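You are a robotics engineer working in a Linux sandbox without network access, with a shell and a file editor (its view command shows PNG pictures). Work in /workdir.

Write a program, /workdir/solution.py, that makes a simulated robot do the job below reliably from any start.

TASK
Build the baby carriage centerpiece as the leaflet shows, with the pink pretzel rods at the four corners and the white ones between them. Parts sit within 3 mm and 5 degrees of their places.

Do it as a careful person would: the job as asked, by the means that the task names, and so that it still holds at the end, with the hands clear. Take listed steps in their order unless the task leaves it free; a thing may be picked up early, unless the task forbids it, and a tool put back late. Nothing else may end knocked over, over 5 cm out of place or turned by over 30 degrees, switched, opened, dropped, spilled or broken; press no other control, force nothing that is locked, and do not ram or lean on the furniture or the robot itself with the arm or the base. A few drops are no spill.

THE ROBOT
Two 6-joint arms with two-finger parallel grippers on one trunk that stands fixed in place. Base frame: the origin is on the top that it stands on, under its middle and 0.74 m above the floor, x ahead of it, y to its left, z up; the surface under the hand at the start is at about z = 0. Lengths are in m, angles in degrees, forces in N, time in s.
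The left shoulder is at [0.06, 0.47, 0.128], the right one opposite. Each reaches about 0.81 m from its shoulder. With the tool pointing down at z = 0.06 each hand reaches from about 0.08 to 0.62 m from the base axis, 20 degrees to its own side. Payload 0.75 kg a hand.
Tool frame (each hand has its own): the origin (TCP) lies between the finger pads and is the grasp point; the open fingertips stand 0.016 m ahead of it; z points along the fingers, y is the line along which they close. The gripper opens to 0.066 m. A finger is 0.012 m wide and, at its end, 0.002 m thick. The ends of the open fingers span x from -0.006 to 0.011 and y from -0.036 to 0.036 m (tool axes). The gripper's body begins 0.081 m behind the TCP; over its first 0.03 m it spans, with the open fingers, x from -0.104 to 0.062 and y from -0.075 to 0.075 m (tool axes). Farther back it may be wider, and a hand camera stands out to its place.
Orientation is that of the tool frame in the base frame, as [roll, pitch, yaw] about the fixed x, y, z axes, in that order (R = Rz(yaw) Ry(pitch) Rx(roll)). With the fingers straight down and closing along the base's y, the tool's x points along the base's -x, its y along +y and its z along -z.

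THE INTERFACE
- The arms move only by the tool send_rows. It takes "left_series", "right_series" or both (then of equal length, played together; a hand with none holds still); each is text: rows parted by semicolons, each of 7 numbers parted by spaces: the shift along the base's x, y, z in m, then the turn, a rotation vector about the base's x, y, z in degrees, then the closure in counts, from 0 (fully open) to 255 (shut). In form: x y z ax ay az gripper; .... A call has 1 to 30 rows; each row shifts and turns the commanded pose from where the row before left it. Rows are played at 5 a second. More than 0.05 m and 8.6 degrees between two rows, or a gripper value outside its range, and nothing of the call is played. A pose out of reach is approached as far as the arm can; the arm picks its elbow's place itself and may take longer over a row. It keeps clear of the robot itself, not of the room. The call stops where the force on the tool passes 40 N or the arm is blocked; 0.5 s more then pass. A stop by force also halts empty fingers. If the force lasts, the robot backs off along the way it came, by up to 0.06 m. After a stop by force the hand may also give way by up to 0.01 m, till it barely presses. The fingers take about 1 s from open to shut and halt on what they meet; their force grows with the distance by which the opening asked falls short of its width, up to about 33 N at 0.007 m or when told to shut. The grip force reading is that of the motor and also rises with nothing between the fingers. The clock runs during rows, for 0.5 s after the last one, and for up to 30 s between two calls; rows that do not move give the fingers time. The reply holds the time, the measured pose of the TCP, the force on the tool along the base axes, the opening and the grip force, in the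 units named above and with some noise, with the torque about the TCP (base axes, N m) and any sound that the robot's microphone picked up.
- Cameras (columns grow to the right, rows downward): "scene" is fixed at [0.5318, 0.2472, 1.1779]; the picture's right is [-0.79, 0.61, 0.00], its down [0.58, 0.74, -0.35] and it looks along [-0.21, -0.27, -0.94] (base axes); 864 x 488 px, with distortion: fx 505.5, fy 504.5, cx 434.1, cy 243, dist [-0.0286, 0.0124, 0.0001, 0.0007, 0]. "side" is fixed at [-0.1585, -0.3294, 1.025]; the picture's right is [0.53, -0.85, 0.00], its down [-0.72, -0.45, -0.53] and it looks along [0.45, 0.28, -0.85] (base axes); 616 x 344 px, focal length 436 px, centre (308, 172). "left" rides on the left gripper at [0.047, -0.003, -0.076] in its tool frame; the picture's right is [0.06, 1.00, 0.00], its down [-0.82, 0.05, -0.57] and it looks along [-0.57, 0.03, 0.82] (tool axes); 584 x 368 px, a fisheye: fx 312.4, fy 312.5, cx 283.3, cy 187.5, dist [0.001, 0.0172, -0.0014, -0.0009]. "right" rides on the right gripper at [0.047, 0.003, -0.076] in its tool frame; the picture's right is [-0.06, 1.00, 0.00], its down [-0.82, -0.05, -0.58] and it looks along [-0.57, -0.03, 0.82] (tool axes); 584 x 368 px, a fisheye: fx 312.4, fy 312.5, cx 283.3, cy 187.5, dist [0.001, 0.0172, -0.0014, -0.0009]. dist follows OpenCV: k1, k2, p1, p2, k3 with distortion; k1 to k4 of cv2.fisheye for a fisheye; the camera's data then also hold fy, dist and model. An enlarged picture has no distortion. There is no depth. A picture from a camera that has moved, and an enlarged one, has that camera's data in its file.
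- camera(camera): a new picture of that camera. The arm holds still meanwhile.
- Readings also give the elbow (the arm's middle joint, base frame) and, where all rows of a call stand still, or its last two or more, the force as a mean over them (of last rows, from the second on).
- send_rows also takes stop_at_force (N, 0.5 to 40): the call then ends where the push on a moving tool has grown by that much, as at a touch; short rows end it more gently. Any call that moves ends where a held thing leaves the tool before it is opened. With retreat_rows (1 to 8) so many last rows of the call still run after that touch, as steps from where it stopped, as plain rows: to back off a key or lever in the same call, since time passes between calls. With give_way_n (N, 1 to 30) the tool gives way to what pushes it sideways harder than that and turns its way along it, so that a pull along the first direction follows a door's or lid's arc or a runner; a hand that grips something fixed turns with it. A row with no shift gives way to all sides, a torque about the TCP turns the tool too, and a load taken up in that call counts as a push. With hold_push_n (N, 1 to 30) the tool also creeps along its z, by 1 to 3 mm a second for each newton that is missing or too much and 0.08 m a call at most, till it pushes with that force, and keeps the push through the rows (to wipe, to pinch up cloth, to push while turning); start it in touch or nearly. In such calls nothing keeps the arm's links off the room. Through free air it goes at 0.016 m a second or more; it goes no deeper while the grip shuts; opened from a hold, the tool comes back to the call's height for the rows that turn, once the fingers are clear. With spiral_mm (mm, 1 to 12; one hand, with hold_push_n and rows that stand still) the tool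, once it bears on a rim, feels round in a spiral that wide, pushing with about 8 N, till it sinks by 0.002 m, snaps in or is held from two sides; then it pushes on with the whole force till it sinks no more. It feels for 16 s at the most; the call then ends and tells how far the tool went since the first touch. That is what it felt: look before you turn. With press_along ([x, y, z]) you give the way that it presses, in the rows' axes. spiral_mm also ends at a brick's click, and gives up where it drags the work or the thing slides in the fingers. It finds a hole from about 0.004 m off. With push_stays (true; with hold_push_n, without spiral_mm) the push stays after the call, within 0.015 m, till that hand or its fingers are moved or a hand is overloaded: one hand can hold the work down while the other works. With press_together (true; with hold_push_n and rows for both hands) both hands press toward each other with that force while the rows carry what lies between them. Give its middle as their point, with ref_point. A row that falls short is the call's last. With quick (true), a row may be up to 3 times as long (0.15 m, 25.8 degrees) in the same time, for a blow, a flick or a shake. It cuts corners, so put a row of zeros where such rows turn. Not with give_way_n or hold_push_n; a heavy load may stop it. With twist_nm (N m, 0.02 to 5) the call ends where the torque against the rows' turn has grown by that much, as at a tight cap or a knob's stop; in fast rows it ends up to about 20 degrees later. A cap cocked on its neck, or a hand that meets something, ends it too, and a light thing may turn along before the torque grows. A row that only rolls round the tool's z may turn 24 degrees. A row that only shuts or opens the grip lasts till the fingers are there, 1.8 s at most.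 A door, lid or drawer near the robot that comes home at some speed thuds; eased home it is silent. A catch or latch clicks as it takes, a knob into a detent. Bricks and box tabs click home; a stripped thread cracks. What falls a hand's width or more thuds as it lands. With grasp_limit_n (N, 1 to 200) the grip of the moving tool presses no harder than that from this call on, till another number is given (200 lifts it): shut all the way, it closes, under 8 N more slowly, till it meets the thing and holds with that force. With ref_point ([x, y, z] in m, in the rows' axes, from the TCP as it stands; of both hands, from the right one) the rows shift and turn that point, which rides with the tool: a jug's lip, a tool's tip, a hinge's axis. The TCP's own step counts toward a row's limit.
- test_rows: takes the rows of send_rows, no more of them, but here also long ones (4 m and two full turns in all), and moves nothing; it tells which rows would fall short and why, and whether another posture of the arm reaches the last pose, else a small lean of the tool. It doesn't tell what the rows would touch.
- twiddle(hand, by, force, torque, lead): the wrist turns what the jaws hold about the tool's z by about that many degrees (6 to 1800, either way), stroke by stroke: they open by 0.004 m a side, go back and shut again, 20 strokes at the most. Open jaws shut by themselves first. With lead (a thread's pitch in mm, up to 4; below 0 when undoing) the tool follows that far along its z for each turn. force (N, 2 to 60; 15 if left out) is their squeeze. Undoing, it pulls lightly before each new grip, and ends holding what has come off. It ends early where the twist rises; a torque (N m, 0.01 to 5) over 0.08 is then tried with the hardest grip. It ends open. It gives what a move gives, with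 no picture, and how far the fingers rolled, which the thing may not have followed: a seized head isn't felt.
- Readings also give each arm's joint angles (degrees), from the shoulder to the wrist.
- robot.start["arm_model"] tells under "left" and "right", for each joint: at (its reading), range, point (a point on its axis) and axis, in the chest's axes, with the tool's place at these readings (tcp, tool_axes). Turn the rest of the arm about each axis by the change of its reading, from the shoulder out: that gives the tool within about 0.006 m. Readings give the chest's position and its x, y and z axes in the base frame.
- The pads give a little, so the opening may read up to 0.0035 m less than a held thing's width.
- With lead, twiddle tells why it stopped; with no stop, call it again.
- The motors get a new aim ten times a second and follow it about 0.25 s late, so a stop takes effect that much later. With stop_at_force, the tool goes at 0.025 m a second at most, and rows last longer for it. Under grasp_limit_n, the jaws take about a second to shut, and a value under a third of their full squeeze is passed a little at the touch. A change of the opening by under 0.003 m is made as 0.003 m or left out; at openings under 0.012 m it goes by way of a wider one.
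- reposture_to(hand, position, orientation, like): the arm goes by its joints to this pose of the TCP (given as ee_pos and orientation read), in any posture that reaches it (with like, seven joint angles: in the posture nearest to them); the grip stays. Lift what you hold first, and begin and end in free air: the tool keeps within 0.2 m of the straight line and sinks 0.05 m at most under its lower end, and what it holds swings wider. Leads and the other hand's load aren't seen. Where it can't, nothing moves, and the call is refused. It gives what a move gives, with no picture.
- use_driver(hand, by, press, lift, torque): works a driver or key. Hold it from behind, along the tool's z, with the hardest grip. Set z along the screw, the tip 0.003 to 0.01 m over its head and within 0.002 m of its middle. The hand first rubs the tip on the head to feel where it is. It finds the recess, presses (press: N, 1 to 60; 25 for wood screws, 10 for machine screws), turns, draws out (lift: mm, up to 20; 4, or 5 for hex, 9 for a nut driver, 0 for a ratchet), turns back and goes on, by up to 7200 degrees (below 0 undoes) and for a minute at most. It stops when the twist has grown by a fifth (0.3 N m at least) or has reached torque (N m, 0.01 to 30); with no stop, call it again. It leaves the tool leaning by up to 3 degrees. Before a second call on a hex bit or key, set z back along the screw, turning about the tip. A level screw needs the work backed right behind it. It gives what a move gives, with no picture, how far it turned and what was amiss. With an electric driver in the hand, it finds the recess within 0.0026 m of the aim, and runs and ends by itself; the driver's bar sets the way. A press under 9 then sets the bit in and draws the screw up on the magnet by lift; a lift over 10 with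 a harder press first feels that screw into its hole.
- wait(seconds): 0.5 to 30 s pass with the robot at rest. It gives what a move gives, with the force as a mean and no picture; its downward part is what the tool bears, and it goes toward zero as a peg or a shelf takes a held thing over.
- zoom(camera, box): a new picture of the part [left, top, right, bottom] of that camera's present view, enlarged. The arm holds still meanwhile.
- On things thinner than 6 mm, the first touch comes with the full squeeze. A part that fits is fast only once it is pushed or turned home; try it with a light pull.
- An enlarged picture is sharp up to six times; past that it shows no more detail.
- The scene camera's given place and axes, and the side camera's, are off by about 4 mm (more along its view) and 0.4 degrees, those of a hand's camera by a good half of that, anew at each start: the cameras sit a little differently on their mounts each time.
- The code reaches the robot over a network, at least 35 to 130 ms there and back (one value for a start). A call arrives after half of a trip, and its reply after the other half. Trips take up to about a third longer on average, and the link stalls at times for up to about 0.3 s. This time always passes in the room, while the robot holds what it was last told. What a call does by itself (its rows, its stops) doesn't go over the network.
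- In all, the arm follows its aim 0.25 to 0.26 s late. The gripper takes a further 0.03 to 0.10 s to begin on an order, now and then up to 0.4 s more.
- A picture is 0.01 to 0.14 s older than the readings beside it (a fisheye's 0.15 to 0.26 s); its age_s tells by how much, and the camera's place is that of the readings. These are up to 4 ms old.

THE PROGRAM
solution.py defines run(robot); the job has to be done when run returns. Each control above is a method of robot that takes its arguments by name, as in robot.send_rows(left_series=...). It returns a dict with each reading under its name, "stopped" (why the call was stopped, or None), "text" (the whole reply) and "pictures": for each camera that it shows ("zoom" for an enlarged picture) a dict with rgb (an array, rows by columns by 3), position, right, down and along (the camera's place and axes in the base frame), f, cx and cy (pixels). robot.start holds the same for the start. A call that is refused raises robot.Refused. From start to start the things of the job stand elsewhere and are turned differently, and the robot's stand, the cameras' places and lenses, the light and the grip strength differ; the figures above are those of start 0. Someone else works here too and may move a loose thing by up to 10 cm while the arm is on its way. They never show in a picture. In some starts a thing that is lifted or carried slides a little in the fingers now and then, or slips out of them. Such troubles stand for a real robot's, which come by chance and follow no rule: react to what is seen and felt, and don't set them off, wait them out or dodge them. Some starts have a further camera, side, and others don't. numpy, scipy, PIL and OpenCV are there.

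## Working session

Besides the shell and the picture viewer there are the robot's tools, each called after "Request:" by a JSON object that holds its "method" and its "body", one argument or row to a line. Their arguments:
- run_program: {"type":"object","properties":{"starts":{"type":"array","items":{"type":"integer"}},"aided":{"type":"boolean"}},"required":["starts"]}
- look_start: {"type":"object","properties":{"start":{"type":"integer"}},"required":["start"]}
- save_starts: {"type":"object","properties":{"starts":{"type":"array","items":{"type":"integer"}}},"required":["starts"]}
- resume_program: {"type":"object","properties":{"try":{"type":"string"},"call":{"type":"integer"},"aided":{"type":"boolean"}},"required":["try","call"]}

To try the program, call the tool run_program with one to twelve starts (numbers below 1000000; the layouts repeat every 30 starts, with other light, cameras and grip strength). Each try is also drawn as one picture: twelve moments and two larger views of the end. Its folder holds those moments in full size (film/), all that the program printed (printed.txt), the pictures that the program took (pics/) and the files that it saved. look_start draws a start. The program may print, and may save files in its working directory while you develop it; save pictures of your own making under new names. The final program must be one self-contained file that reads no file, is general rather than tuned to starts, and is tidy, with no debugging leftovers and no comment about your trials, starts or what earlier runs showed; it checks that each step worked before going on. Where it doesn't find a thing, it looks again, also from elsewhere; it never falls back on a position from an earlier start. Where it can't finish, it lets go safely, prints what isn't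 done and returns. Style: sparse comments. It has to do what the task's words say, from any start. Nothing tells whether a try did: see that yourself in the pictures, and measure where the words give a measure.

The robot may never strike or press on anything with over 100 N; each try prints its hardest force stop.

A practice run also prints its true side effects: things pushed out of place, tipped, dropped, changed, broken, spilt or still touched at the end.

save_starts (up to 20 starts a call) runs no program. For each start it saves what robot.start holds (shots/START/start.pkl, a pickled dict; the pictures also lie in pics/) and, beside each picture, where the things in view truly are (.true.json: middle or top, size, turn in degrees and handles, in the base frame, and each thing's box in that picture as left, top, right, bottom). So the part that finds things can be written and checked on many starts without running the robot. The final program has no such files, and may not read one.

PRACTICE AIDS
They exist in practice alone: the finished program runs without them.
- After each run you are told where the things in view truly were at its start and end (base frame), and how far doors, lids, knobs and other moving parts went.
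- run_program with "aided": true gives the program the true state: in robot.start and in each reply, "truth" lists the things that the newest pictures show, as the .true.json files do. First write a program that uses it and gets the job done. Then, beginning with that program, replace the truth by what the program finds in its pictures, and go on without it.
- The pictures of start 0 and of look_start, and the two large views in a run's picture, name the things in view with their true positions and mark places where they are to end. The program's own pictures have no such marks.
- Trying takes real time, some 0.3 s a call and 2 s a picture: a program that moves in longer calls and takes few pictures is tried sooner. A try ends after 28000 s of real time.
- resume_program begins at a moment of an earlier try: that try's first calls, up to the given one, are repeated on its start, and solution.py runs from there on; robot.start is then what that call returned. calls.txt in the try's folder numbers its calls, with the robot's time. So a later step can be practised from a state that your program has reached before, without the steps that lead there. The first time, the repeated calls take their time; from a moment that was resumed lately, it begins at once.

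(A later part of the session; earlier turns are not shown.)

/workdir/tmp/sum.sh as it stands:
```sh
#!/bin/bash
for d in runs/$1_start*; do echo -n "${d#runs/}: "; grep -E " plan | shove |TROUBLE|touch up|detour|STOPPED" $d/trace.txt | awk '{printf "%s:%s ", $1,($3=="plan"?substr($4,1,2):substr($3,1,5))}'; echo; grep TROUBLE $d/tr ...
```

Request:
{"method": "run_program", "body": {
  "starts": [134,151,152,153,154,155,156,158,159,163,164,166]
}}

```text
start 134: the program ran to its end; ended at 1998 s after 1156 calls; force stops 0; side effects: none; picture: runs/028_start134/film.png
truly, at the start (base frame, m): carriage chassis middle [0.376, -0.006, 0.056], turned 78.0 degrees; long side panel middle [0.376, 0.28, 0.035], turned -86.0 degrees; short end panel middle [0.321, 0.327, 0.035], turned -86.0 degrees; long side panel middle [0.428, 0.284, 0.035], turned -86.0 degrees; short end panel middle [0.327, 0.227, 0.035], turned -86.0 degrees; carriage wheel middle [0.227, 0.316, 0.035], turned -86.0 degrees; carriage wheel middle [0.232, 0.226, 0.035], turned -86.0 degrees; carriage wheel middle [0.272, 0.319, 0.035], turned -86.0 degrees; carriage wheel middle [0.277, 0.229, 0.035], turned -86.0 degrees; carriage deck middle [0.535, -0.364, 0.026], turned -48.0 degrees; carriage hood middle [0.301, -0.206, 0.03], turned -51.0 degrees; carriage handle middle [0.171, -0.164, 0.005], turned 77.0 degrees; heart sign middle [0.345, -0.385, 0.113], turned -97.0 degrees; pink pretzel rod middle [0.251, -0.343, 0.073], turned -97.0 degrees; white pretzel rod middle [0.295, -0.349, 0.073], turned -97.0 degrees; pink pretzel rod middle [0.29, -0.388, 0.073], turned -97.0 degrees
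truly, at the end (base frame, m): carriage chassis middle [0.232, -0.03, 0.056], turned -154.0 degrees; long side panel middle [0.248, -0.066, 0.072], turned -155.0 degrees; short end panel middle [0.154, -0.067, 0.072], turned 116.0 degrees; long side panel middle [0.216, 0.005, 0.072], turned 25.0 degrees; short end panel middle [0.31, 0.006, 0.072], turned 115.0 degrees; carriage wheel middle [0.157, -0.002, 0.029], turned 26.0 degrees; carriage wheel middle [0.206, -0.105, 0.029], turned 26.0 degrees; carriage wheel middle [0.258, 0.044, 0.029], turned 26.0 degrees; carriage wheel middle [0.307, -0.057, 0.029], turned -155.0 degrees; carriage deck middle [0.232, -0.03, 0.126], turned -154.0 degrees; carriage hood middle [0.293, 0.0, 0.156], turned -154.0 degrees; carriage handle middle [0.138, -0.075, 0.144], turned -154.0 degrees; heart sign middle [0.214, -0.04, 0.211], turned -154.0 degrees; pink pretzel rod middle [0.262, -0.054, 0.171], turned 160.0 degrees; white pretzel rod middle [0.229, -0.069, 0.171], turned -34.0 degrees; pink pretzel rod middle [0.194, -0.087, 0.171], turned -4.0 degrees
The carriage is built.
real 2788s cpu 267s calls 1156

start 151: the program ran to its end; ended at 1728 s after 1053 calls; force stops 0; side effects: none; picture: runs/028_start151/film.png
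truly, at the start (base frame, m): carriage chassis middle [0.33, -0.035, 0.056], turned -113.0 degrees; long side panel middle [0.353, 0.279, 0.035], turned -115.0 degrees; short end panel middle [0.327, 0.347, 0.035], turned -115.0 degrees; long side panel middle [0.4, 0.257, 0.035], turned -115.0 degrees; short end panel middle [0.284, 0.256, 0.035], turned -115.0 degrees; carriage wheel middle [0.239, 0.382, 0.035], turned -115.0 degrees; carriage wheel middle [0.2, 0.301, 0.035], turned -115.0 degrees; carriage wheel middle [0.279, 0.363, 0.035], turned -115.0 degrees; carriage wheel middle [0.241, 0.282, 0.035], turned -115.0 degrees; carriage deck middle [0.507, -0.308, 0.026], turned -7.0 degrees; carriage hood middle [0.299, -0.218, 0.03], turned -74.0 degrees; carriage handle middle [0.42, -0.427, 0.005], turned 7.0 degrees; heart sign middle [0.33, -0.333, 0.113], turned -91.0 degrees; pink pretzel rod middle [0.232, -0.302, 0.073], turned -91.0 degrees; white pretzel rod middle [0.276, -0.302, 0.073], turned -91.0 degrees; pink pretzel rod middle [0.275, -0.342, 0.073], turned -91.0 degrees
truly, at the end (base frame, m): carriage chassis middle [0.218, -0.034, 0.056], turned 10.0 degrees; long side panel middle [0.225, -0.073, 0.072], turned 10.0 degrees; short end panel middle [0.134, -0.048, 0.072], turned 100.0 degrees; long side panel middle [0.212, 0.005, 0.072], turned 10.0 degrees; short end panel middle [0.303, -0.018, 0.072], turned 100.0 degrees; carriage wheel middle [0.263, 0.032, 0.029], turned 10.0 degrees; carriage wheel middle [0.283, -0.079, 0.029], turned -170.0 degrees; carriage wheel middle [0.153, 0.011, 0.029], turned 10.0 degrees; carriage wheel middle [0.173, -0.099, 0.029], turned -170.0 degrees; carriage deck middle [0.218, -0.034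, 0.126], turned -170.0 degrees; carriage hood middle [0.286, -0.022, 0.156], turned -170.0 degrees; carriage handle middle [0.116, -0.052, 0.144], turned -170.0 degrees; heart sign middle [0.199, -0.037, 0.211], turned -170.0 degrees; pink pretzel rod middle [0.242, -0.064, 0.171], turned -140.0 degrees; white pretzel rod middle [0.203, -0.071, 0.171], turned -35.0 degrees; pink pretzel rod middle [0.155, -0.01, 0.171], turned -5.0 degrees
The carriage is built.
real 2460s cpu 191s calls 1053

start 152: the program ran to its end; ended at 1730 s after 980 calls; force stops 0; side effects: none; picture: runs/028_start152/film.png
truly, at the start (base frame, m): carriage chassis middle [0.281, -0.009, 0.056], turned -131.0 degrees; long side panel middle [0.341, 0.262, 0.035], turned -89.0 degrees; short end panel middle [0.288, 0.311, 0.035], turned -89.0 degrees; long side panel middle [0.393, 0.263, 0.035], turned -89.0 degrees; short end panel middle [0.29, 0.211, 0.035], turned -89.0 degrees; carriage wheel middle [0.193, 0.303, 0.035], turned -89.0 degrees; carriage wheel middle [0.195, 0.213, 0.035], turned -89.0 degrees; carriage wheel middle [0.238, 0.304, 0.035], turned -89.0 degrees; carriage wheel middle [0.24, 0.214, 0.035], turned -89.0 degrees; carriage deck middle [0.609, -0.362, 0.026], turned -152.0 degrees; carriage hood middle [0.401, -0.192, 0.03], turned -85.0 degrees; carriage handle middle [0.227, -0.197, 0.005], turned -104.0 degrees; heart sign middle [0.339, -0.376, 0.113], turned -96.0 degrees; pink pretzel rod middle [0.243, -0.338, 0.073], turned -94.0 degrees; white pretzel rod middle [0.291, -0.338, 0.073], turned -95.0 degrees; pink pretzel rod middle [0.284, -0.378, 0.073], turned -93.0 degrees
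truly, at the end (base frame, m): carriage chassis middle [0.219, -0.03, 0.056], turned 11.0 degrees; long side panel middle [0.228, -0.068, 0.072], turned -169.0 degrees; short end panel middle [0.135, -0.047, 0.072], turned 101.0 degrees; long side panel middle [0.213, 0.008, 0.072], turned -169.0 degrees; short end panel middle [0.304, -0.013, 0.072], turned 101.0 degrees; carriage wheel middle [0.154, 0.014, 0.029], turned 11.0 degrees; carriage wheel middle [0.175, -0.097, 0.029], turned 11.0 degrees; carriage wheel middle [0.263, 0.037, 0.029], turned 11.0 degrees; carriage wheel middle [0.285, -0.075, 0.029], turned -169.0 degrees; carriage deck middle [0.219, -0.031, 0.126], turned -169.0 degrees; carriage hood middle [0.286, -0.017, 0.156], turned -169.0 degrees; carriage handle middle [0.118, -0.05, 0.144], turned -169.0 degrees; heart sign middle [0.2, -0.034, 0.211], turned -169.0 degrees; pink pretzel rod middle [0.155, -0.009, 0.171], turned -176.0 degrees; white pretzel rod middle [0.207, -0.068, 0.171], turned -34.0 degrees; pink pretzel rod middle [0.169, -0.076, 0.171], turned 60.0 degrees
The carriage is built.
real 2453s cpu 237s calls 980

start 153: the program ran to its end; ended at 2191 s after 1438 calls; force stops 0; side effects: none; picture: runs/028_start153/film.png
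truly, at the start (base frame, m): carriage chassis middle [0.316, -0.039, 0.056], turned 140.0 degrees; long side panel middle [0.296, 0.247, 0.035], turned -77.0 degrees; short end panel middle [0.234, 0.284, 0.035], turned -77.0 degrees; long side panel middle [0.347, 0.258, 0.035], turned -77.0 degrees; short end panel middle [0.257, 0.186, 0.035], turned -77.0 degrees; carriage wheel middle [0.143, 0.257, 0.035], turned -77.0 degrees; carriage wheel middle [0.163, 0.17, 0.035], turned -77.0 degrees; carriage wheel middle [0.186, 0.268, 0.035], turned -77.0 degrees; carriage wheel middle [0.207, 0.18, 0.035], turned -77.0 degrees; carriage deck middle [0.497, -0.265, 0.026], turned -163.0 degrees; carriage hood middle [0.319, -0.233, 0.03], turned -94.0 degrees; carriage handle middle [0.412, -0.447, 0.005], turned 35.0 degrees; heart sign middle [0.302, -0.341, 0.113], turned -90.0 degrees; pink pretzel rod middle [0.203, -0.311, 0.073], turned -90.0 degrees; white pretzel rod middle [0.247, -0.311, 0.073], turned -90.0 degrees; pink pretzel rod middle [0.247, -0.351, 0.073], turned -90.0 degrees
truly, at the end (base frame, m): carriage chassis middle [0.219, -0.041, 0.056], turned 8.0 degrees; long side panel middle [0.224, -0.08, 0.072], turned 8.0 degrees; short end panel middle [0.134, -0.052, 0.072], turned 98.0 degrees; long side panel middle [0.213, -0.002, 0.072], turned 8.0 degrees; short end panel middle [0.304, -0.029, 0.072], turned 98.0 degrees; carriage wheel middle [0.171, -0.104, 0.029], turned 8.0 degrees; carriage wheel middle [0.282, -0.09, 0.029], turned 8.0 degrees; carriage wheel middle [0.266, 0.022, 0.029], turned 8.0 degrees; carriage wheel middle [0.155, 0.008, 0.029], turned 7.0 degrees; carriage deck middle [0.218, -0.04, 0.126], turned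 -172.0 degrees; carriage hood middle [0.286, -0.03, 0.156], turned -172.0 degrees; carriage handle middle [0.116, -0.055, 0.144], turned -172.0 degrees; heart sign middle [0.198, -0.044, 0.211], turned -172.0 degrees; pink pretzel rod middle [0.156, -0.015, 0.171], turned 173.0 degrees; white pretzel rod middle [0.203, -0.078, 0.171], turned -51.0 degrees; pink pretzel rod middle [0.166, -0.082, 0.171], turned -22.0 degrees
The carriage is built.
real 3152s cpu 273s calls 1438

start 154: the program ran to its end; ended at 1760 s after 1020 calls; force stops 0; side effects: none; picture: runs/028_start154/film.png
truly, at the start (base frame, m): carriage chassis middle [0.378, 0.032, 0.056], turned -91.0 degrees; long side panel middle [0.362, 0.317, 0.035], turned -79.0 degrees; short end panel middle [0.302, 0.356, 0.035], turned -79.0 degrees; long side panel middle [0.413, 0.326, 0.035], turned -79.0 degrees; short end panel middle [0.32, 0.258, 0.035], turned -79.0 degrees; carriage wheel middle [0.209, 0.334, 0.035], turned -79.0 degrees; carriage wheel middle [0.226, 0.245, 0.035], turned -79.0 degrees; carriage wheel middle [0.254, 0.342, 0.035], turned -79.0 degrees; carriage wheel middle [0.27, 0.254, 0.035], turned -79.0 degrees; carriage deck middle [0.564, -0.227, 0.026], turned -115.0 degrees; carriage hood middle [0.371, -0.138, 0.03], turned -81.0 degrees; carriage handle middle [0.176, -0.159, 0.005], turned -171.0 degrees; heart sign middle [0.295, -0.284, 0.113], turned -56.0 degrees; pink pretzel rod middle [0.197, -0.314, 0.073], turned -56.0 degrees; white pretzel rod middle [0.233, -0.289, 0.073], turned -56.0 degrees; pink pretzel rod middle [0.256, -0.322, 0.073], turned -56.0 degrees
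truly, at the end (base frame, m): carriage chassis middle [0.231, -0.033, 0.056], turned 26.0 degrees; long side panel middle [0.249, -0.067, 0.072], turned 27.0 degrees; short end panel middle [0.154, -0.072, 0.072], turned 117.0 degrees; long side panel middle [0.214, 0.002, 0.072], turned 27.0 degrees; short end panel middle [0.308, 0.005, 0.072], turned 117.0 degrees; carriage wheel middle [0.155, -0.007, 0.029], turned 26.0 degrees; carriage wheel middle [0.206, -0.109, 0.029], turned 26.0 degrees; carriage wheel middle [0.256, 0.043, 0.029], turned 26.0 degrees; carriage wheel middle [0.306, -0.058, 0.029], turned -154.0 degrees; carriage deck middle [0.23, -0.032, 0.126], turned -154.0 degrees; carriage hood middle [0.291, -0.001, 0.156], turned -154.0 degrees; carriage handle middle [0.137, -0.079, 0.144], turned -154.0 degrees; heart sign middle [0.211, -0.042, 0.211], turned 27.0 degrees; pink pretzel rod middle [0.163, -0.028, 0.171], turned -4.0 degrees; white pretzel rod middle [0.228, -0.072, 0.171], turned -48.0 degrees; pink pretzel rod middle [0.194, -0.089, 0.171], turned -4.0 degrees
The carriage is built.
real 2528s cpu 257s calls 1020

start 155: the program ran to its end; ended at 1916 s after 1101 calls; force stops 0; side effects: none; picture: runs/028_start155/film.png
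truly, at the start (base frame, m): carriage chassis middle [0.359, 0.054, 0.056], turned 97.0 degrees; long side panel middle [0.4, 0.315, 0.035], turned -114.0 degrees; short end panel middle [0.373, 0.382, 0.035], turned -114.0 degrees; long side panel middle [0.447, 0.294, 0.035], turned -114.0 degrees; short end panel middle [0.332, 0.291, 0.035], turned -114.0 degrees; carriage wheel middle [0.284, 0.416, 0.035], turned -114.0 degrees; carriage wheel middle [0.247, 0.334, 0.035], turned -114.0 degrees; carriage wheel middle [0.325, 0.398, 0.035], turned -114.0 degrees; carriage wheel middle [0.288, 0.316, 0.035], turned -114.0 degrees; carriage deck middle [0.53, -0.302, 0.026], turned 179.0 degrees; carriage hood middle [0.296, -0.129, 0.03], turned -125.0 degrees; carriage handle middle [0.122, -0.175, 0.005], turned -27.0 degrees; heart sign middle [0.34, -0.281, 0.113], turned -92.0 degrees; pink pretzel rod middle [0.243, -0.247, 0.073], turned -92.0 degrees; white pretzel rod middle [0.287, -0.249, 0.073], turned -92.0 degrees; pink pretzel rod middle [0.285, -0.289, 0.073], turned -92.0 degrees
truly, at the end (base frame, m): carriage chassis middle [0.177, -0.012, 0.056], turned -116.0 degrees; long side panel middle [0.212, -0.029, 0.072], turned 64.0 degrees; short end panel middle [0.214, 0.065, 0.072], turned -26.0 degrees; long side panel middle [0.141, 0.004, 0.072], turned 64.0 degrees; short end panel middle [0.139, -0.089, 0.072], turned -26.0 degrees; carriage wheel middle [0.151, 0.063, 0.029], turned 64.0 degrees; carriage wheel middle [0.202, -0.087, 0.029], turned -116.0 degrees; carriage wheel middle [0.252, 0.013, 0.029], turned -116.0 degrees; carriage wheel middle [0.101, -0.038, 0.029], turned 64.0 degrees; carriage deck middle [0.176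, -0.013, 0.126], turned 63.0 degrees; carriage hood middle [0.146, -0.073, 0.156], turned 63.0 degrees; carriage handle middle [0.222, 0.08, 0.144], turned 63.0 degrees; heart sign middle [0.186, 0.005, 0.211], turned -117.0 degrees; pink pretzel rod middle [0.137, -0.014, 0.171], turned -146.0 degrees; white pretzel rod middle [0.168, -0.029, 0.171], turned 4.0 degrees; pink pretzel rod middle [0.198, -0.044, 0.171], turned 33.0 degrees
The carriage is built.
real 2736s cpu 305s calls 1101

start 156: the program ran to its end; ended at 1849 s after 1123 calls; force stops 0; side effects: none; picture: runs/028_start156/film.png
truly, at the start (base frame, m): carriage chassis middle [0.36, 0.048, 0.056], turned -90.0 degrees; long side panel middle [0.367, 0.284, 0.035], turned -89.0 degrees; short end panel middle [0.314, 0.333, 0.035], turned -89.0 degrees; long side panel middle [0.419, 0.285, 0.035], turned -89.0 degrees; short end panel middle [0.316, 0.233, 0.035], turned -89.0 degrees; carriage wheel middle [0.22, 0.326, 0.035], turned -89.0 degrees; carriage wheel middle [0.221, 0.236, 0.035], turned -89.0 degrees; carriage wheel middle [0.265, 0.327, 0.035], turned -89.0 degrees; carriage wheel middle [0.266, 0.237, 0.035], turned -89.0 degrees; carriage deck middle [0.509, -0.325, 0.026], turned -96.0 degrees; carriage hood middle [0.335, -0.144, 0.03], turned -59.0 degrees; carriage handle middle [0.362, -0.496, 0.005], turned 71.0 degrees; heart sign middle [0.308, -0.36, 0.113], turned -87.0 degrees; pink pretzel rod middle [0.208, -0.335, 0.073], turned -87.0 degrees; white pretzel rod middle [0.252, -0.333, 0.073], turned -87.0 degrees; pink pretzel rod middle [0.254, -0.373, 0.073], turned -87.0 degrees
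truly, at the end (base frame, m): carriage chassis middle [0.22, -0.027, 0.056], turned 9.0 degrees; long side panel middle [0.225, -0.066, 0.072], turned 9.0 degrees; short end panel middle [0.135, -0.04, 0.072], turned 99.0 degrees; long side panel middle [0.214, 0.011, 0.072], turned 9.0 degrees; short end panel middle [0.305, -0.014, 0.072], turned 99.0 degrees; carriage wheel middle [0.266, 0.037, 0.029], turned 9.0 degrees; carriage wheel middle [0.173, -0.093, 0.029], turned 9.0 degrees; carriage wheel middle [0.155, 0.019, 0.029], turned 9.0 degrees; carriage wheel middle [0.284, -0.075, 0.029], turned 9.0 degrees; carriage deck middle [0.219, -0.028, 0.126], turned -171.0 degrees; carriage hood middle [0.287, -0.017, 0.156], turned -171.0 degrees; carriage handle middle [0.117, -0.044, 0.144], turned -171.0 degrees; heart sign middle [0.199, -0.029, 0.211], turned -171.0 degrees; pink pretzel rod middle [0.156, -0.003, 0.171], turned -5.0 degrees; white pretzel rod middle [0.205, -0.066, 0.171], turned -36.0 degrees; pink pretzel rod middle [0.168, -0.071, 0.171], turned -126.0 degrees
The carriage is built.
real 2603s cpu 227s calls 1123

start 158: the program ran to its end; ended at 1481 s after 908 calls; force stops 0; side effects: none; picture: runs/028_start158/film.png
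truly, at the start (base frame, m): carriage chassis middle [0.239, -0.004, 0.056], turned 27.0 degrees; long side panel middle [0.373, 0.306, 0.035], turned -84.0 degrees; short end panel middle [0.316, 0.35, 0.035], turned -84.0 degrees; long side panel middle [0.425, 0.311, 0.035], turned -84.0 degrees; short end panel middle [0.327, 0.25, 0.035], turned -84.0 degrees; carriage wheel middle [0.222, 0.335, 0.035], turned -84.0 degrees; carriage wheel middle [0.232, 0.245, 0.035], turned -84.0 degrees; carriage wheel middle [0.267, 0.34, 0.035], turned -84.0 degrees; carriage wheel middle [0.276, 0.25, 0.035], turned -84.0 degrees; carriage deck middle [0.456, -0.233, 0.026], turned -89.0 degrees; carriage hood middle [0.262, -0.195, 0.03], turned -100.0 degrees; carriage handle middle [0.386, -0.494, 0.005], turned -34.0 degrees; heart sign middle [0.327, -0.372, 0.113], turned -86.0 degrees; pink pretzel rod middle [0.226, -0.349, 0.073], turned -86.0 degrees; white pretzel rod middle [0.27, -0.346, 0.073], turned -86.0 degrees; pink pretzel rod middle [0.273, -0.386, 0.073], turned -86.0 degrees
truly, at the end (base frame, m): carriage chassis middle [0.261, -0.035, 0.056], turned -139.0 degrees; long side panel middle [0.287, -0.064, 0.072], turned -139.0 degrees; short end panel middle [0.196, -0.092, 0.072], turned 132.0 degrees; long side panel middle [0.236, -0.006, 0.072], turned 41.0 degrees; short end panel middle [0.325, 0.021, 0.072], turned 131.0 degrees; carriage wheel middle [0.182, -0.03, 0.029], turned 42.0 degrees; carriage wheel middle [0.256, -0.114, 0.029], turned 42.0 degrees; carriage wheel middle [0.266, 0.044, 0.029], turned 42.0 degrees; carriage wheel middle [0.34, -0.04, 0.029], turned 41.0 degrees; carriage deck middle [0.261, -0.036, 0.126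], turned -138.0 degrees; carriage hood middle [0.311, 0.01, 0.156], turned -138.0 degrees; carriage handle middle [0.184, -0.105, 0.144], turned -138.0 degrees; heart sign middle [0.244, -0.048, 0.211], turned 42.0 degrees; pink pretzel rod middle [0.195, -0.049, 0.171], turned 12.0 degrees; white pretzel rod middle [0.268, -0.074, 0.171], turned -18.0 degrees; pink pretzel rod middle [0.24, -0.099, 0.171], turned 12.0 degrees
The carriage is built.
real 2142s cpu 181s calls 908

start 159: the program ran to its end; ended at 1609 s after 1002 calls; force stops 0; side effects: none; picture: runs/028_start159/film.png
truly, at the start (base frame, m): carriage chassis middle [0.259, 0.0, 0.056], turned 61.0 degrees; long side panel middle [0.359, 0.309, 0.035], turned -79.0 degrees; short end panel middle [0.299, 0.348, 0.035], turned -79.0 degrees; long side panel middle [0.41, 0.319, 0.035], turned -79.0 degrees; short end panel middle [0.317, 0.25, 0.035], turned -79.0 degrees; carriage wheel middle [0.206, 0.326, 0.035], turned -79.0 degrees; carriage wheel middle [0.223, 0.237, 0.035], turned -79.0 degrees; carriage wheel middle [0.251, 0.334, 0.035], turned -79.0 degrees; carriage wheel middle [0.267, 0.246, 0.035], turned -79.0 degrees; carriage deck middle [0.477, -0.283, 0.026], turned -105.0 degrees; carriage hood middle [0.292, -0.189, 0.03], turned -118.0 degrees; carriage handle middle [0.585, -0.484, 0.005], turned 141.0 degrees; heart sign middle [0.349, -0.369, 0.113], turned -98.0 degrees; pink pretzel rod middle [0.255, -0.325, 0.073], turned -98.0 degrees; white pretzel rod middle [0.299, -0.332, 0.073], turned -98.0 degrees; pink pretzel rod middle [0.293, -0.371, 0.073], turned -98.0 degrees
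truly, at the end (base frame, m): carriage chassis middle [0.221, -0.031, 0.056], turned -153.0 degrees; long side panel middle [0.239, -0.066, 0.072], turned 27.0 degrees; short end panel middle [0.145, -0.07, 0.072], turned 117.0 degrees; long side panel middle [0.204, 0.004, 0.072], turned 27.0 degrees; short end panel middle [0.298, 0.008, 0.072], turned 117.0 degrees; carriage wheel middle [0.146, -0.007, 0.029], turned 27.0 degrees; carriage wheel middle [0.197, -0.107, 0.029], turned 27.0 degrees; carriage wheel middle [0.245, 0.044, 0.029], turned 27.0 degrees; carriage wheel middle [0.297, -0.057, 0.029], turned -153.0 degrees; carriage deck middle [0.221, -0.031, 0.126], turned -152.0 degrees; carriage hood middle [0.282, 0.0, 0.156], turned -152.0 degrees; carriage handle middle [0.13, -0.08, 0.144], turned -152.0 degrees; heart sign middle [0.203, -0.039, 0.211], turned -152.0 degrees; pink pretzel rod middle [0.253, -0.054, 0.171], turned 161.0 degrees; white pretzel rod middle [0.219, -0.071, 0.171], turned -32.0 degrees; pink pretzel rod middle [0.185, -0.089, 0.171], turned -2.0 degrees
The carriage is built.
real 2320s cpu 201s calls 1002

start 163: the program ran to its end; ended at 2135 s after 1350 calls; force stops 0; side effects: none; picture: runs/028_start163/film.png
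truly, at the start (base frame, m): carriage chassis middle [0.215, -0.028, 0.056], turned 175.0 degrees; long side panel middle [0.381, 0.24, 0.035], turned -112.0 degrees; short end panel middle [0.351, 0.306, 0.035], turned -112.0 degrees; long side panel middle [0.43, 0.221, 0.035], turned -112.0 degrees; short end panel middle [0.314, 0.213, 0.035], turned -112.0 degrees; carriage wheel middle [0.261, 0.336, 0.035], turned -112.0 degrees; carriage wheel middle [0.228, 0.253, 0.035], turned -112.0 degrees; carriage wheel middle [0.303, 0.32, 0.035], turned -112.0 degrees; carriage wheel middle [0.27, 0.236, 0.035], turned -112.0 degrees; carriage deck middle [0.508, -0.33, 0.026], turned 14.0 degrees; carriage hood middle [0.384, -0.115, 0.03], turned -85.0 degrees; carriage handle middle [0.211, -0.434, 0.019], turned 97.0 degrees; heart sign middle [0.344, -0.325, 0.113], turned -96.0 degrees; pink pretzel rod middle [0.249, -0.286, 0.073], turned -96.0 degrees; white pretzel rod middle [0.293, -0.29, 0.073], turned -96.0 degrees; pink pretzel rod middle [0.289, -0.33, 0.073], turned -96.0 degrees
truly, at the end (base frame, m): carriage chassis middle [0.229, -0.035, 0.056], turned 9.0 degrees; long side panel middle [0.234, -0.074, 0.072], turned 9.0 degrees; short end panel middle [0.314, -0.022, 0.072], turned 99.0 degrees; long side panel middle [0.223, 0.003, 0.072], turned -171.0 degrees; short end panel middle [0.144, -0.048, 0.072], turned 99.0 degrees; carriage wheel middle [0.182, -0.099, 0.029], turned -171.0 degrees; carriage wheel middle [0.275, 0.029, 0.029], turned 9.0 degrees; carriage wheel middle [0.293, -0.082, 0.029], turned -171.0 degrees; carriage wheel middle [0.164, 0.013, 0.029], turned 9.0 degrees; carriage deck middle [0.229, -0.035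, 0.126], turned -171.0 degrees; carriage hood middle [0.296, -0.024, 0.156], turned -171.0 degrees; carriage handle middle [0.127, -0.051, 0.144], turned -171.0 degrees; heart sign middle [0.21, -0.037, 0.211], turned -171.0 degrees; pink pretzel rod middle [0.167, -0.009, 0.171], turned 173.0 degrees; white pretzel rod middle [0.215, -0.071, 0.171], turned -36.0 degrees; pink pretzel rod middle [0.178, -0.077, 0.171], turned -20.0 degrees
The carriage is built.
real 2988s cpu 249s calls 1350

start 164: the program ran to its end; ended at 1461 s after 899 calls; force stops 0; side effects: none; picture: runs/028_start164/film.png
truly, at the start (base frame, m): carriage chassis middle [0.376, -0.006, 0.056], turned 78.0 degrees; long side panel middle [0.376, 0.28, 0.035], turned -86.0 degrees; short end panel middle [0.321, 0.327, 0.035], turned -86.0 degrees; long side panel middle [0.428, 0.284, 0.035], turned -86.0 degrees; short end panel middle [0.327, 0.227, 0.035], turned -86.0 degrees; carriage wheel middle [0.227, 0.316, 0.035], turned -86.0 degrees; carriage wheel middle [0.232, 0.226, 0.035], turned -86.0 degrees; carriage wheel middle [0.271, 0.319, 0.035], turned -86.0 degrees; carriage wheel middle [0.277, 0.229, 0.035], turned -86.0 degrees; carriage deck middle [0.535, -0.364, 0.026], turned -48.0 degrees; carriage hood middle [0.301, -0.206, 0.03], turned -51.0 degrees; carriage handle middle [0.171, -0.164, 0.005], turned 77.0 degrees; heart sign middle [0.346, -0.385, 0.113], turned -97.0 degrees; pink pretzel rod middle [0.251, -0.343, 0.073], turned -97.0 degrees; white pretzel rod middle [0.295, -0.348, 0.073], turned -97.0 degrees; pink pretzel rod middle [0.29, -0.388, 0.073], turned -97.0 degrees
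truly, at the end (base frame, m): carriage chassis middle [0.326, -0.003, 0.056], turned -115.0 degrees; long side panel middle [0.361, -0.019, 0.072], turned 65.0 degrees; short end panel middle [0.289, -0.08, 0.072], turned 155.0 degrees; long side panel middle [0.29, 0.014, 0.072], turned 65.0 degrees; short end panel middle [0.362, 0.076, 0.072], turned 155.0 degrees; carriage wheel middle [0.251, -0.03, 0.029], turned 65.0 degrees; carriage wheel middle [0.353, -0.077, 0.029], turned 65.0 degrees; carriage wheel middle [0.298, 0.072, 0.029], turned 65.0 degrees; carriage wheel middle [0.4, 0.024, 0.029], turned -115.0 degrees; carriage deck middle [0.326, -0.003, 0.126], turned -115.0 degrees; carriage hood middle [0.301, -0.206, 0.03], turned -51.0 degrees; carriage handle middle [0.281, -0.097, 0.144], turned -115.0 degrees; heart sign middle [0.317, -0.018, 0.211], turned -115.0 degrees; pink pretzel rod middle [0.332, -0.07, 0.171], turned 24.0 degrees; white pretzel rod middle [0.3, -0.056, 0.171], turned 20.0 degrees; pink pretzel rod middle [0.271, -0.04, 0.171], turned -71.0 degrees
Stopped: there is no way to fit the hood.
Not in place: hood (1).
real 2077s cpu 162s calls 899

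start 166: the program ran to its end; ended at 1817 s after 1099 calls; force stops 0; side effects: none; picture: runs/028_start166/film.png
truly, at the start (base frame, m): carriage chassis middle [0.304, 0.011, 0.056], turned 91.0 degrees; long side panel middle [0.35, 0.282, 0.035], turned -86.0 degrees; short end panel middle [0.294, 0.328, 0.035], turned -86.0 degrees; long side panel middle [0.401, 0.285, 0.035], turned -86.0 degrees; short end panel middle [0.301, 0.228, 0.035], turned -86.0 degrees; carriage wheel middle [0.2, 0.317, 0.035], turned -86.0 degrees; carriage wheel middle [0.206, 0.227, 0.035], turned -86.0 degrees; carriage wheel middle [0.245, 0.32, 0.035], turned -86.0 degrees; carriage wheel middle [0.251, 0.23, 0.035], turned -86.0 degrees; carriage deck middle [0.461, -0.333, 0.026], turned -104.0 degrees; carriage hood middle [0.363, -0.147, 0.03], turned -83.0 degrees; carriage handle middle [0.25, -0.199, 0.005], turned -95.0 degrees; heart sign middle [0.336, -0.367, 0.113], turned -93.0 degrees; pink pretzel rod middle [0.239, -0.332, 0.073], turned -93.0 degrees; white pretzel rod middle [0.283, -0.334, 0.073], turned -93.0 degrees; pink pretzel rod middle [0.281, -0.374, 0.073], turned -93.0 degrees
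truly, at the end (base frame, m): carriage chassis middle [0.263, -0.042, 0.056], turned -140.0 degrees; long side panel middle [0.288, -0.072, 0.072], turned 40.0 degrees; short end panel middle [0.197, -0.097, 0.072], turned 130.0 degrees; long side panel middle [0.238, -0.012, 0.072], turned 40.0 degrees; short end panel middle [0.329, 0.013, 0.072], turned 130.0 degrees; carriage wheel middle [0.184, -0.035, 0.029], turned 39.0 degrees; carriage wheel middle [0.256, -0.121, 0.029], turned 40.0 degrees; carriage wheel middle [0.27, 0.037, 0.029], turned 40.0 degrees; carriage wheel middle [0.343, -0.05, 0.029], turned -140.0 degrees; carriage deck middle [0.263, -0.041, 0.126], turned -140.0 degrees; carriage hood middle [0.315, 0.002, 0.156], turned -140.0 degrees; carriage handle middle [0.184, -0.108, 0.144], turned -140.0 degrees; heart sign middle [0.25, -0.056, 0.211], turned -139.0 degrees; pink pretzel rod middle [0.197, -0.052, 0.171], turned 85.0 degrees; white pretzel rod middle [0.27, -0.08, 0.171], turned -21.0 degrees; pink pretzel rod middle [0.241, -0.104, 0.171], turned 10.0 degrees
The carriage is built.
real 2619s cpu 235s calls 1099
```

```bash
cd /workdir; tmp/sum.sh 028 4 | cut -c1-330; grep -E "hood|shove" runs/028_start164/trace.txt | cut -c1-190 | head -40
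```

```text
028_start134: 60:shove 78:lo 116:lo 158:en 195:en 238:de 284:shove 306:wh 340:wh 381:shove 409:wh 446:wh 485:ho 524:shove 562:touch 585:touch 608:ha 613:TROUB 613:ha 650:shove 688:touch 709:wh 742:wh 777:wh 809:wh 848:pi 884:pi 916:pi 959:pi 1001:si 
613 1093s TROUBLE the handle lies differently than was thought
028_start151: 21:shove 37:lo 72:lo 115:en 151:en 194:de 244:shove 265:wh 300:wh 338:shove 368:touch 387:wh 422:wh 465:shove 501:touch 522:ho 526:TROUB 532:ho 584:ha 635:wh 668:wh 704:wh 740:wh 779:pi 813:pi 850:pi 896:pi 904:TROUB 910:pi 947:touch 972:si 
526 873s TROUBLE the hood is not where it was
904 1482s TROUBLE the pink rod is not where it was
028_start152: 37:TROUB 59:lo 78:TROUB 84:lo 111:lo 154:en 192:en 235:de 279:shove 301:wh 334:wh 373:shove 402:wh 437:wh 476:ho 512:shove 540:ha 581:wh 614:wh 648:wh 684:wh 721:pi 755:pi 789:pi 825:pi 832:TROUB 836:pi 875:si 
37 73s TROUBLE the rod rack is not where it was
78 159s TROUBLE the chassis is not where it was
832 1534s TROUBLE the pink rod is not where it was
028_start153: 25:shove 44:lo 64:TROUB 69:lo 95:lo 149:en 188:en 231:de 246:stopp 247:TROUB 254:de 310:shove 335:wh 377:wh 413:shove 447:wh 487:wh 531:shove 573:ho 612:ha 660:wh 694:wh 728:wh 769:touch 790:wh 828:pi 864:pi 902:pi 937:pi 979:si 1377:touch 
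64 118s TROUBLE the chassis is not where it was
247 380s TROUBLE the deck slipped out of the fingers
028_start154: 22:shove 41:lo 78:lo 124:en 167:en 214:de 262:shove 284:wh 316:wh 354:shove 377:wh 413:wh 455:ho 494:ha 531:shove 565:wh 597:wh 630:wh 663:wh 702:pi 736:pi 769:pi 809:pi 853:si 
028_start155: 25:shove 29:TROUB 34:lo 77:lo 125:shove 150:en 188:en 231:de 281:shove 300:wh 334:wh 372:shove 396:wh 430:wh 470:shove 510:touch 534:touch 556:shove 595:touch 616:ho 656:ha 694:wh 728:wh 764:wh 801:wh 843:pi 876:pi 910:pi 952:pi 992:si 
29 42s TROUBLE the chassis is not where it was
028_start156: 22:shove 39:lo 83:lo 129:en 167:en 211:de 259:shove 278:wh 312:wh 351:shove 377:wh 419:wh 459:shove 491:touch 513:ho 551:ha 601:wh 636:wh 671:wh 710:wh 750:pi 785:pi 818:pi 858:pi 898:si 1063:touch 
028_start158: 23:shove 40:lo 79:lo 125:en 163:en 205:de 250:shove 274:wh 310:wh 354:shove 379:wh 416:wh 459:ho 501:ha 542:wh 576:wh 610:wh 651:wh 690:pi 727:pi 764:pi 800:pi 839:si 
028_start159: 27:lo 84:lo 126:en 164:en 209:de 252:shove 275:wh 308:wh 349:shove 375:wh 418:wh 457:shove 489:ho 527:ha 569:wh 602:wh 638:wh 676:wh 721:pi 759:pi 794:pi 838:pi 842:TROUB 848:pi 885:si 
842 1371s TROUBLE the rod rack is not where it was
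028_start163: 24:lo 66:lo 118:en 159:en 207:de 250:shove 273:wh 307:wh 350:shove 383:touch 408:wh 451:wh 500:ho 555:detou 579:ha 590:TROUB 590:ha 600:TROUB 600:ha 613:TROUB 613:ha 627:TROUB 627:ha 641:TROUB 641:ha 703:wh 743:wh 781:wh 826:wh 872:pi 906:pi 941:pi 987:pi 1036:si 1294:touch 
590 1020s TROUBLE the right arm is held up
600 1035s TROUBLE the right arm is held up
613 1055s TROUBLE the right arm is held up
627 1078s TROUBLE the right arm is held up
028_start164: 24:shove 42:lo 93:lo 148:en 185:en 225:de 267:shove 287:wh 320:wh 357:shove 387:wh 421:wh 460:TROUB 465:ha 509:wh 546:wh 582:wh 616:wh 657:touch 683:pi 716:pi 755:pi 789:pi 825:si 889:TROUB 894:TROUB 897:TROUB 899:TROUB 
460 745s TROUBLE there is no way to fit the hood
889 1441s TROUBLE there is no way to fit the hood
894 1457s TROUBLE there is no way to fit the hood
897 1457s TROUBLE there is no way to fit the hood
028_start166: 23:shove 38:lo 94:lo 139:en 176:en 221:de 278:shove 299:wh 339:wh 380:shove 407:wh 444:wh 501:ho 567:ha 606:wh 638:wh 676:wh 710:wh 749:pi 783:pi 818:pi 863:pi 903:si 
15 14s survey scene hood 0.74
24 14s shove [ 0.24 -0.  ] -135.0 left chassis [0.11 0.79 0.   3.09] [0.   0.3  0.   0.11]
42 64s shoved [-2.73  4.55 -0.    0.   -0.    1.94]
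267 363s shove [ 0.28 -0.  ] -117.0 left deck [1.01 5.15 1.01 5.15] [0.56 0.89 0.56 0.89]
284 403s shoved [ 2.99 -4.2   0.   -0.    0.   -1.03]
357 516s shove [ 0.32 -0.  ] 63.0 right deck [12.   12.   12.   12.   12.    3.27  0.5   0.65  0.66  1.96  0.64  0.75  3.09  3.09  0.44] [ 0.57  0.89  0.57  0.89 12.    2.37  0.07  0.64  0.6
378 595s shoved [-1.85  2.06 -0.    0.   -0.    2.15]
460 745s TROUBLE there is no way to fit the hood
465 761s refind scene hood [0.47 0.8 ]
889 1441s TROUBLE there is no way to fit the hood
894 1457s refind scene hood [0.47 0.87]
894 1457s TROUBLE there is no way to fit the hood
897 1457s refind scene hood [0.47 0.71]
897 1457s TROUBLE there is no way to fit the hood
899 1457s refind scene hood [0.47 0.77]
899 1457s TROUBLE there is no way to fit the hood
```

```bash
cd /workdir && ls && ls runs | tail -30 && wc -l src/*
```

```text
build.sh
calib.py
dev.py
finalize.py
mont.py
pics
plt.py
py
restore.py
runs
rv.py
shots
solution.py
src
src_pre26
src_pre27
start0
state.py
sub.py
tmp
026_start128
026_start130
026_start131
026_start132
026_start135
026_start138
027_start124
027_start126
027_start129
027_start133
027_start134
027_start136
027_start137
027_start139
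027_start150
027_start157
027_start160
027_start168
028_start134
028_start151
028_start152
028_start153
028_start154
028_start155
028_start156
028_start158
028_start159
028_start163
028_start164
028_start166
   151 src/a_base.py
   360 src/b_vision.py
   316 src/c_parts.py
    86 src/d_search.py
   136 src/e_belief.py
   197 src/f_arm.py
   179 src/g_plan.py
   403 src/h_world.py
   705 src/i_job.py
    16 src/j_run.py
  2549 total
```

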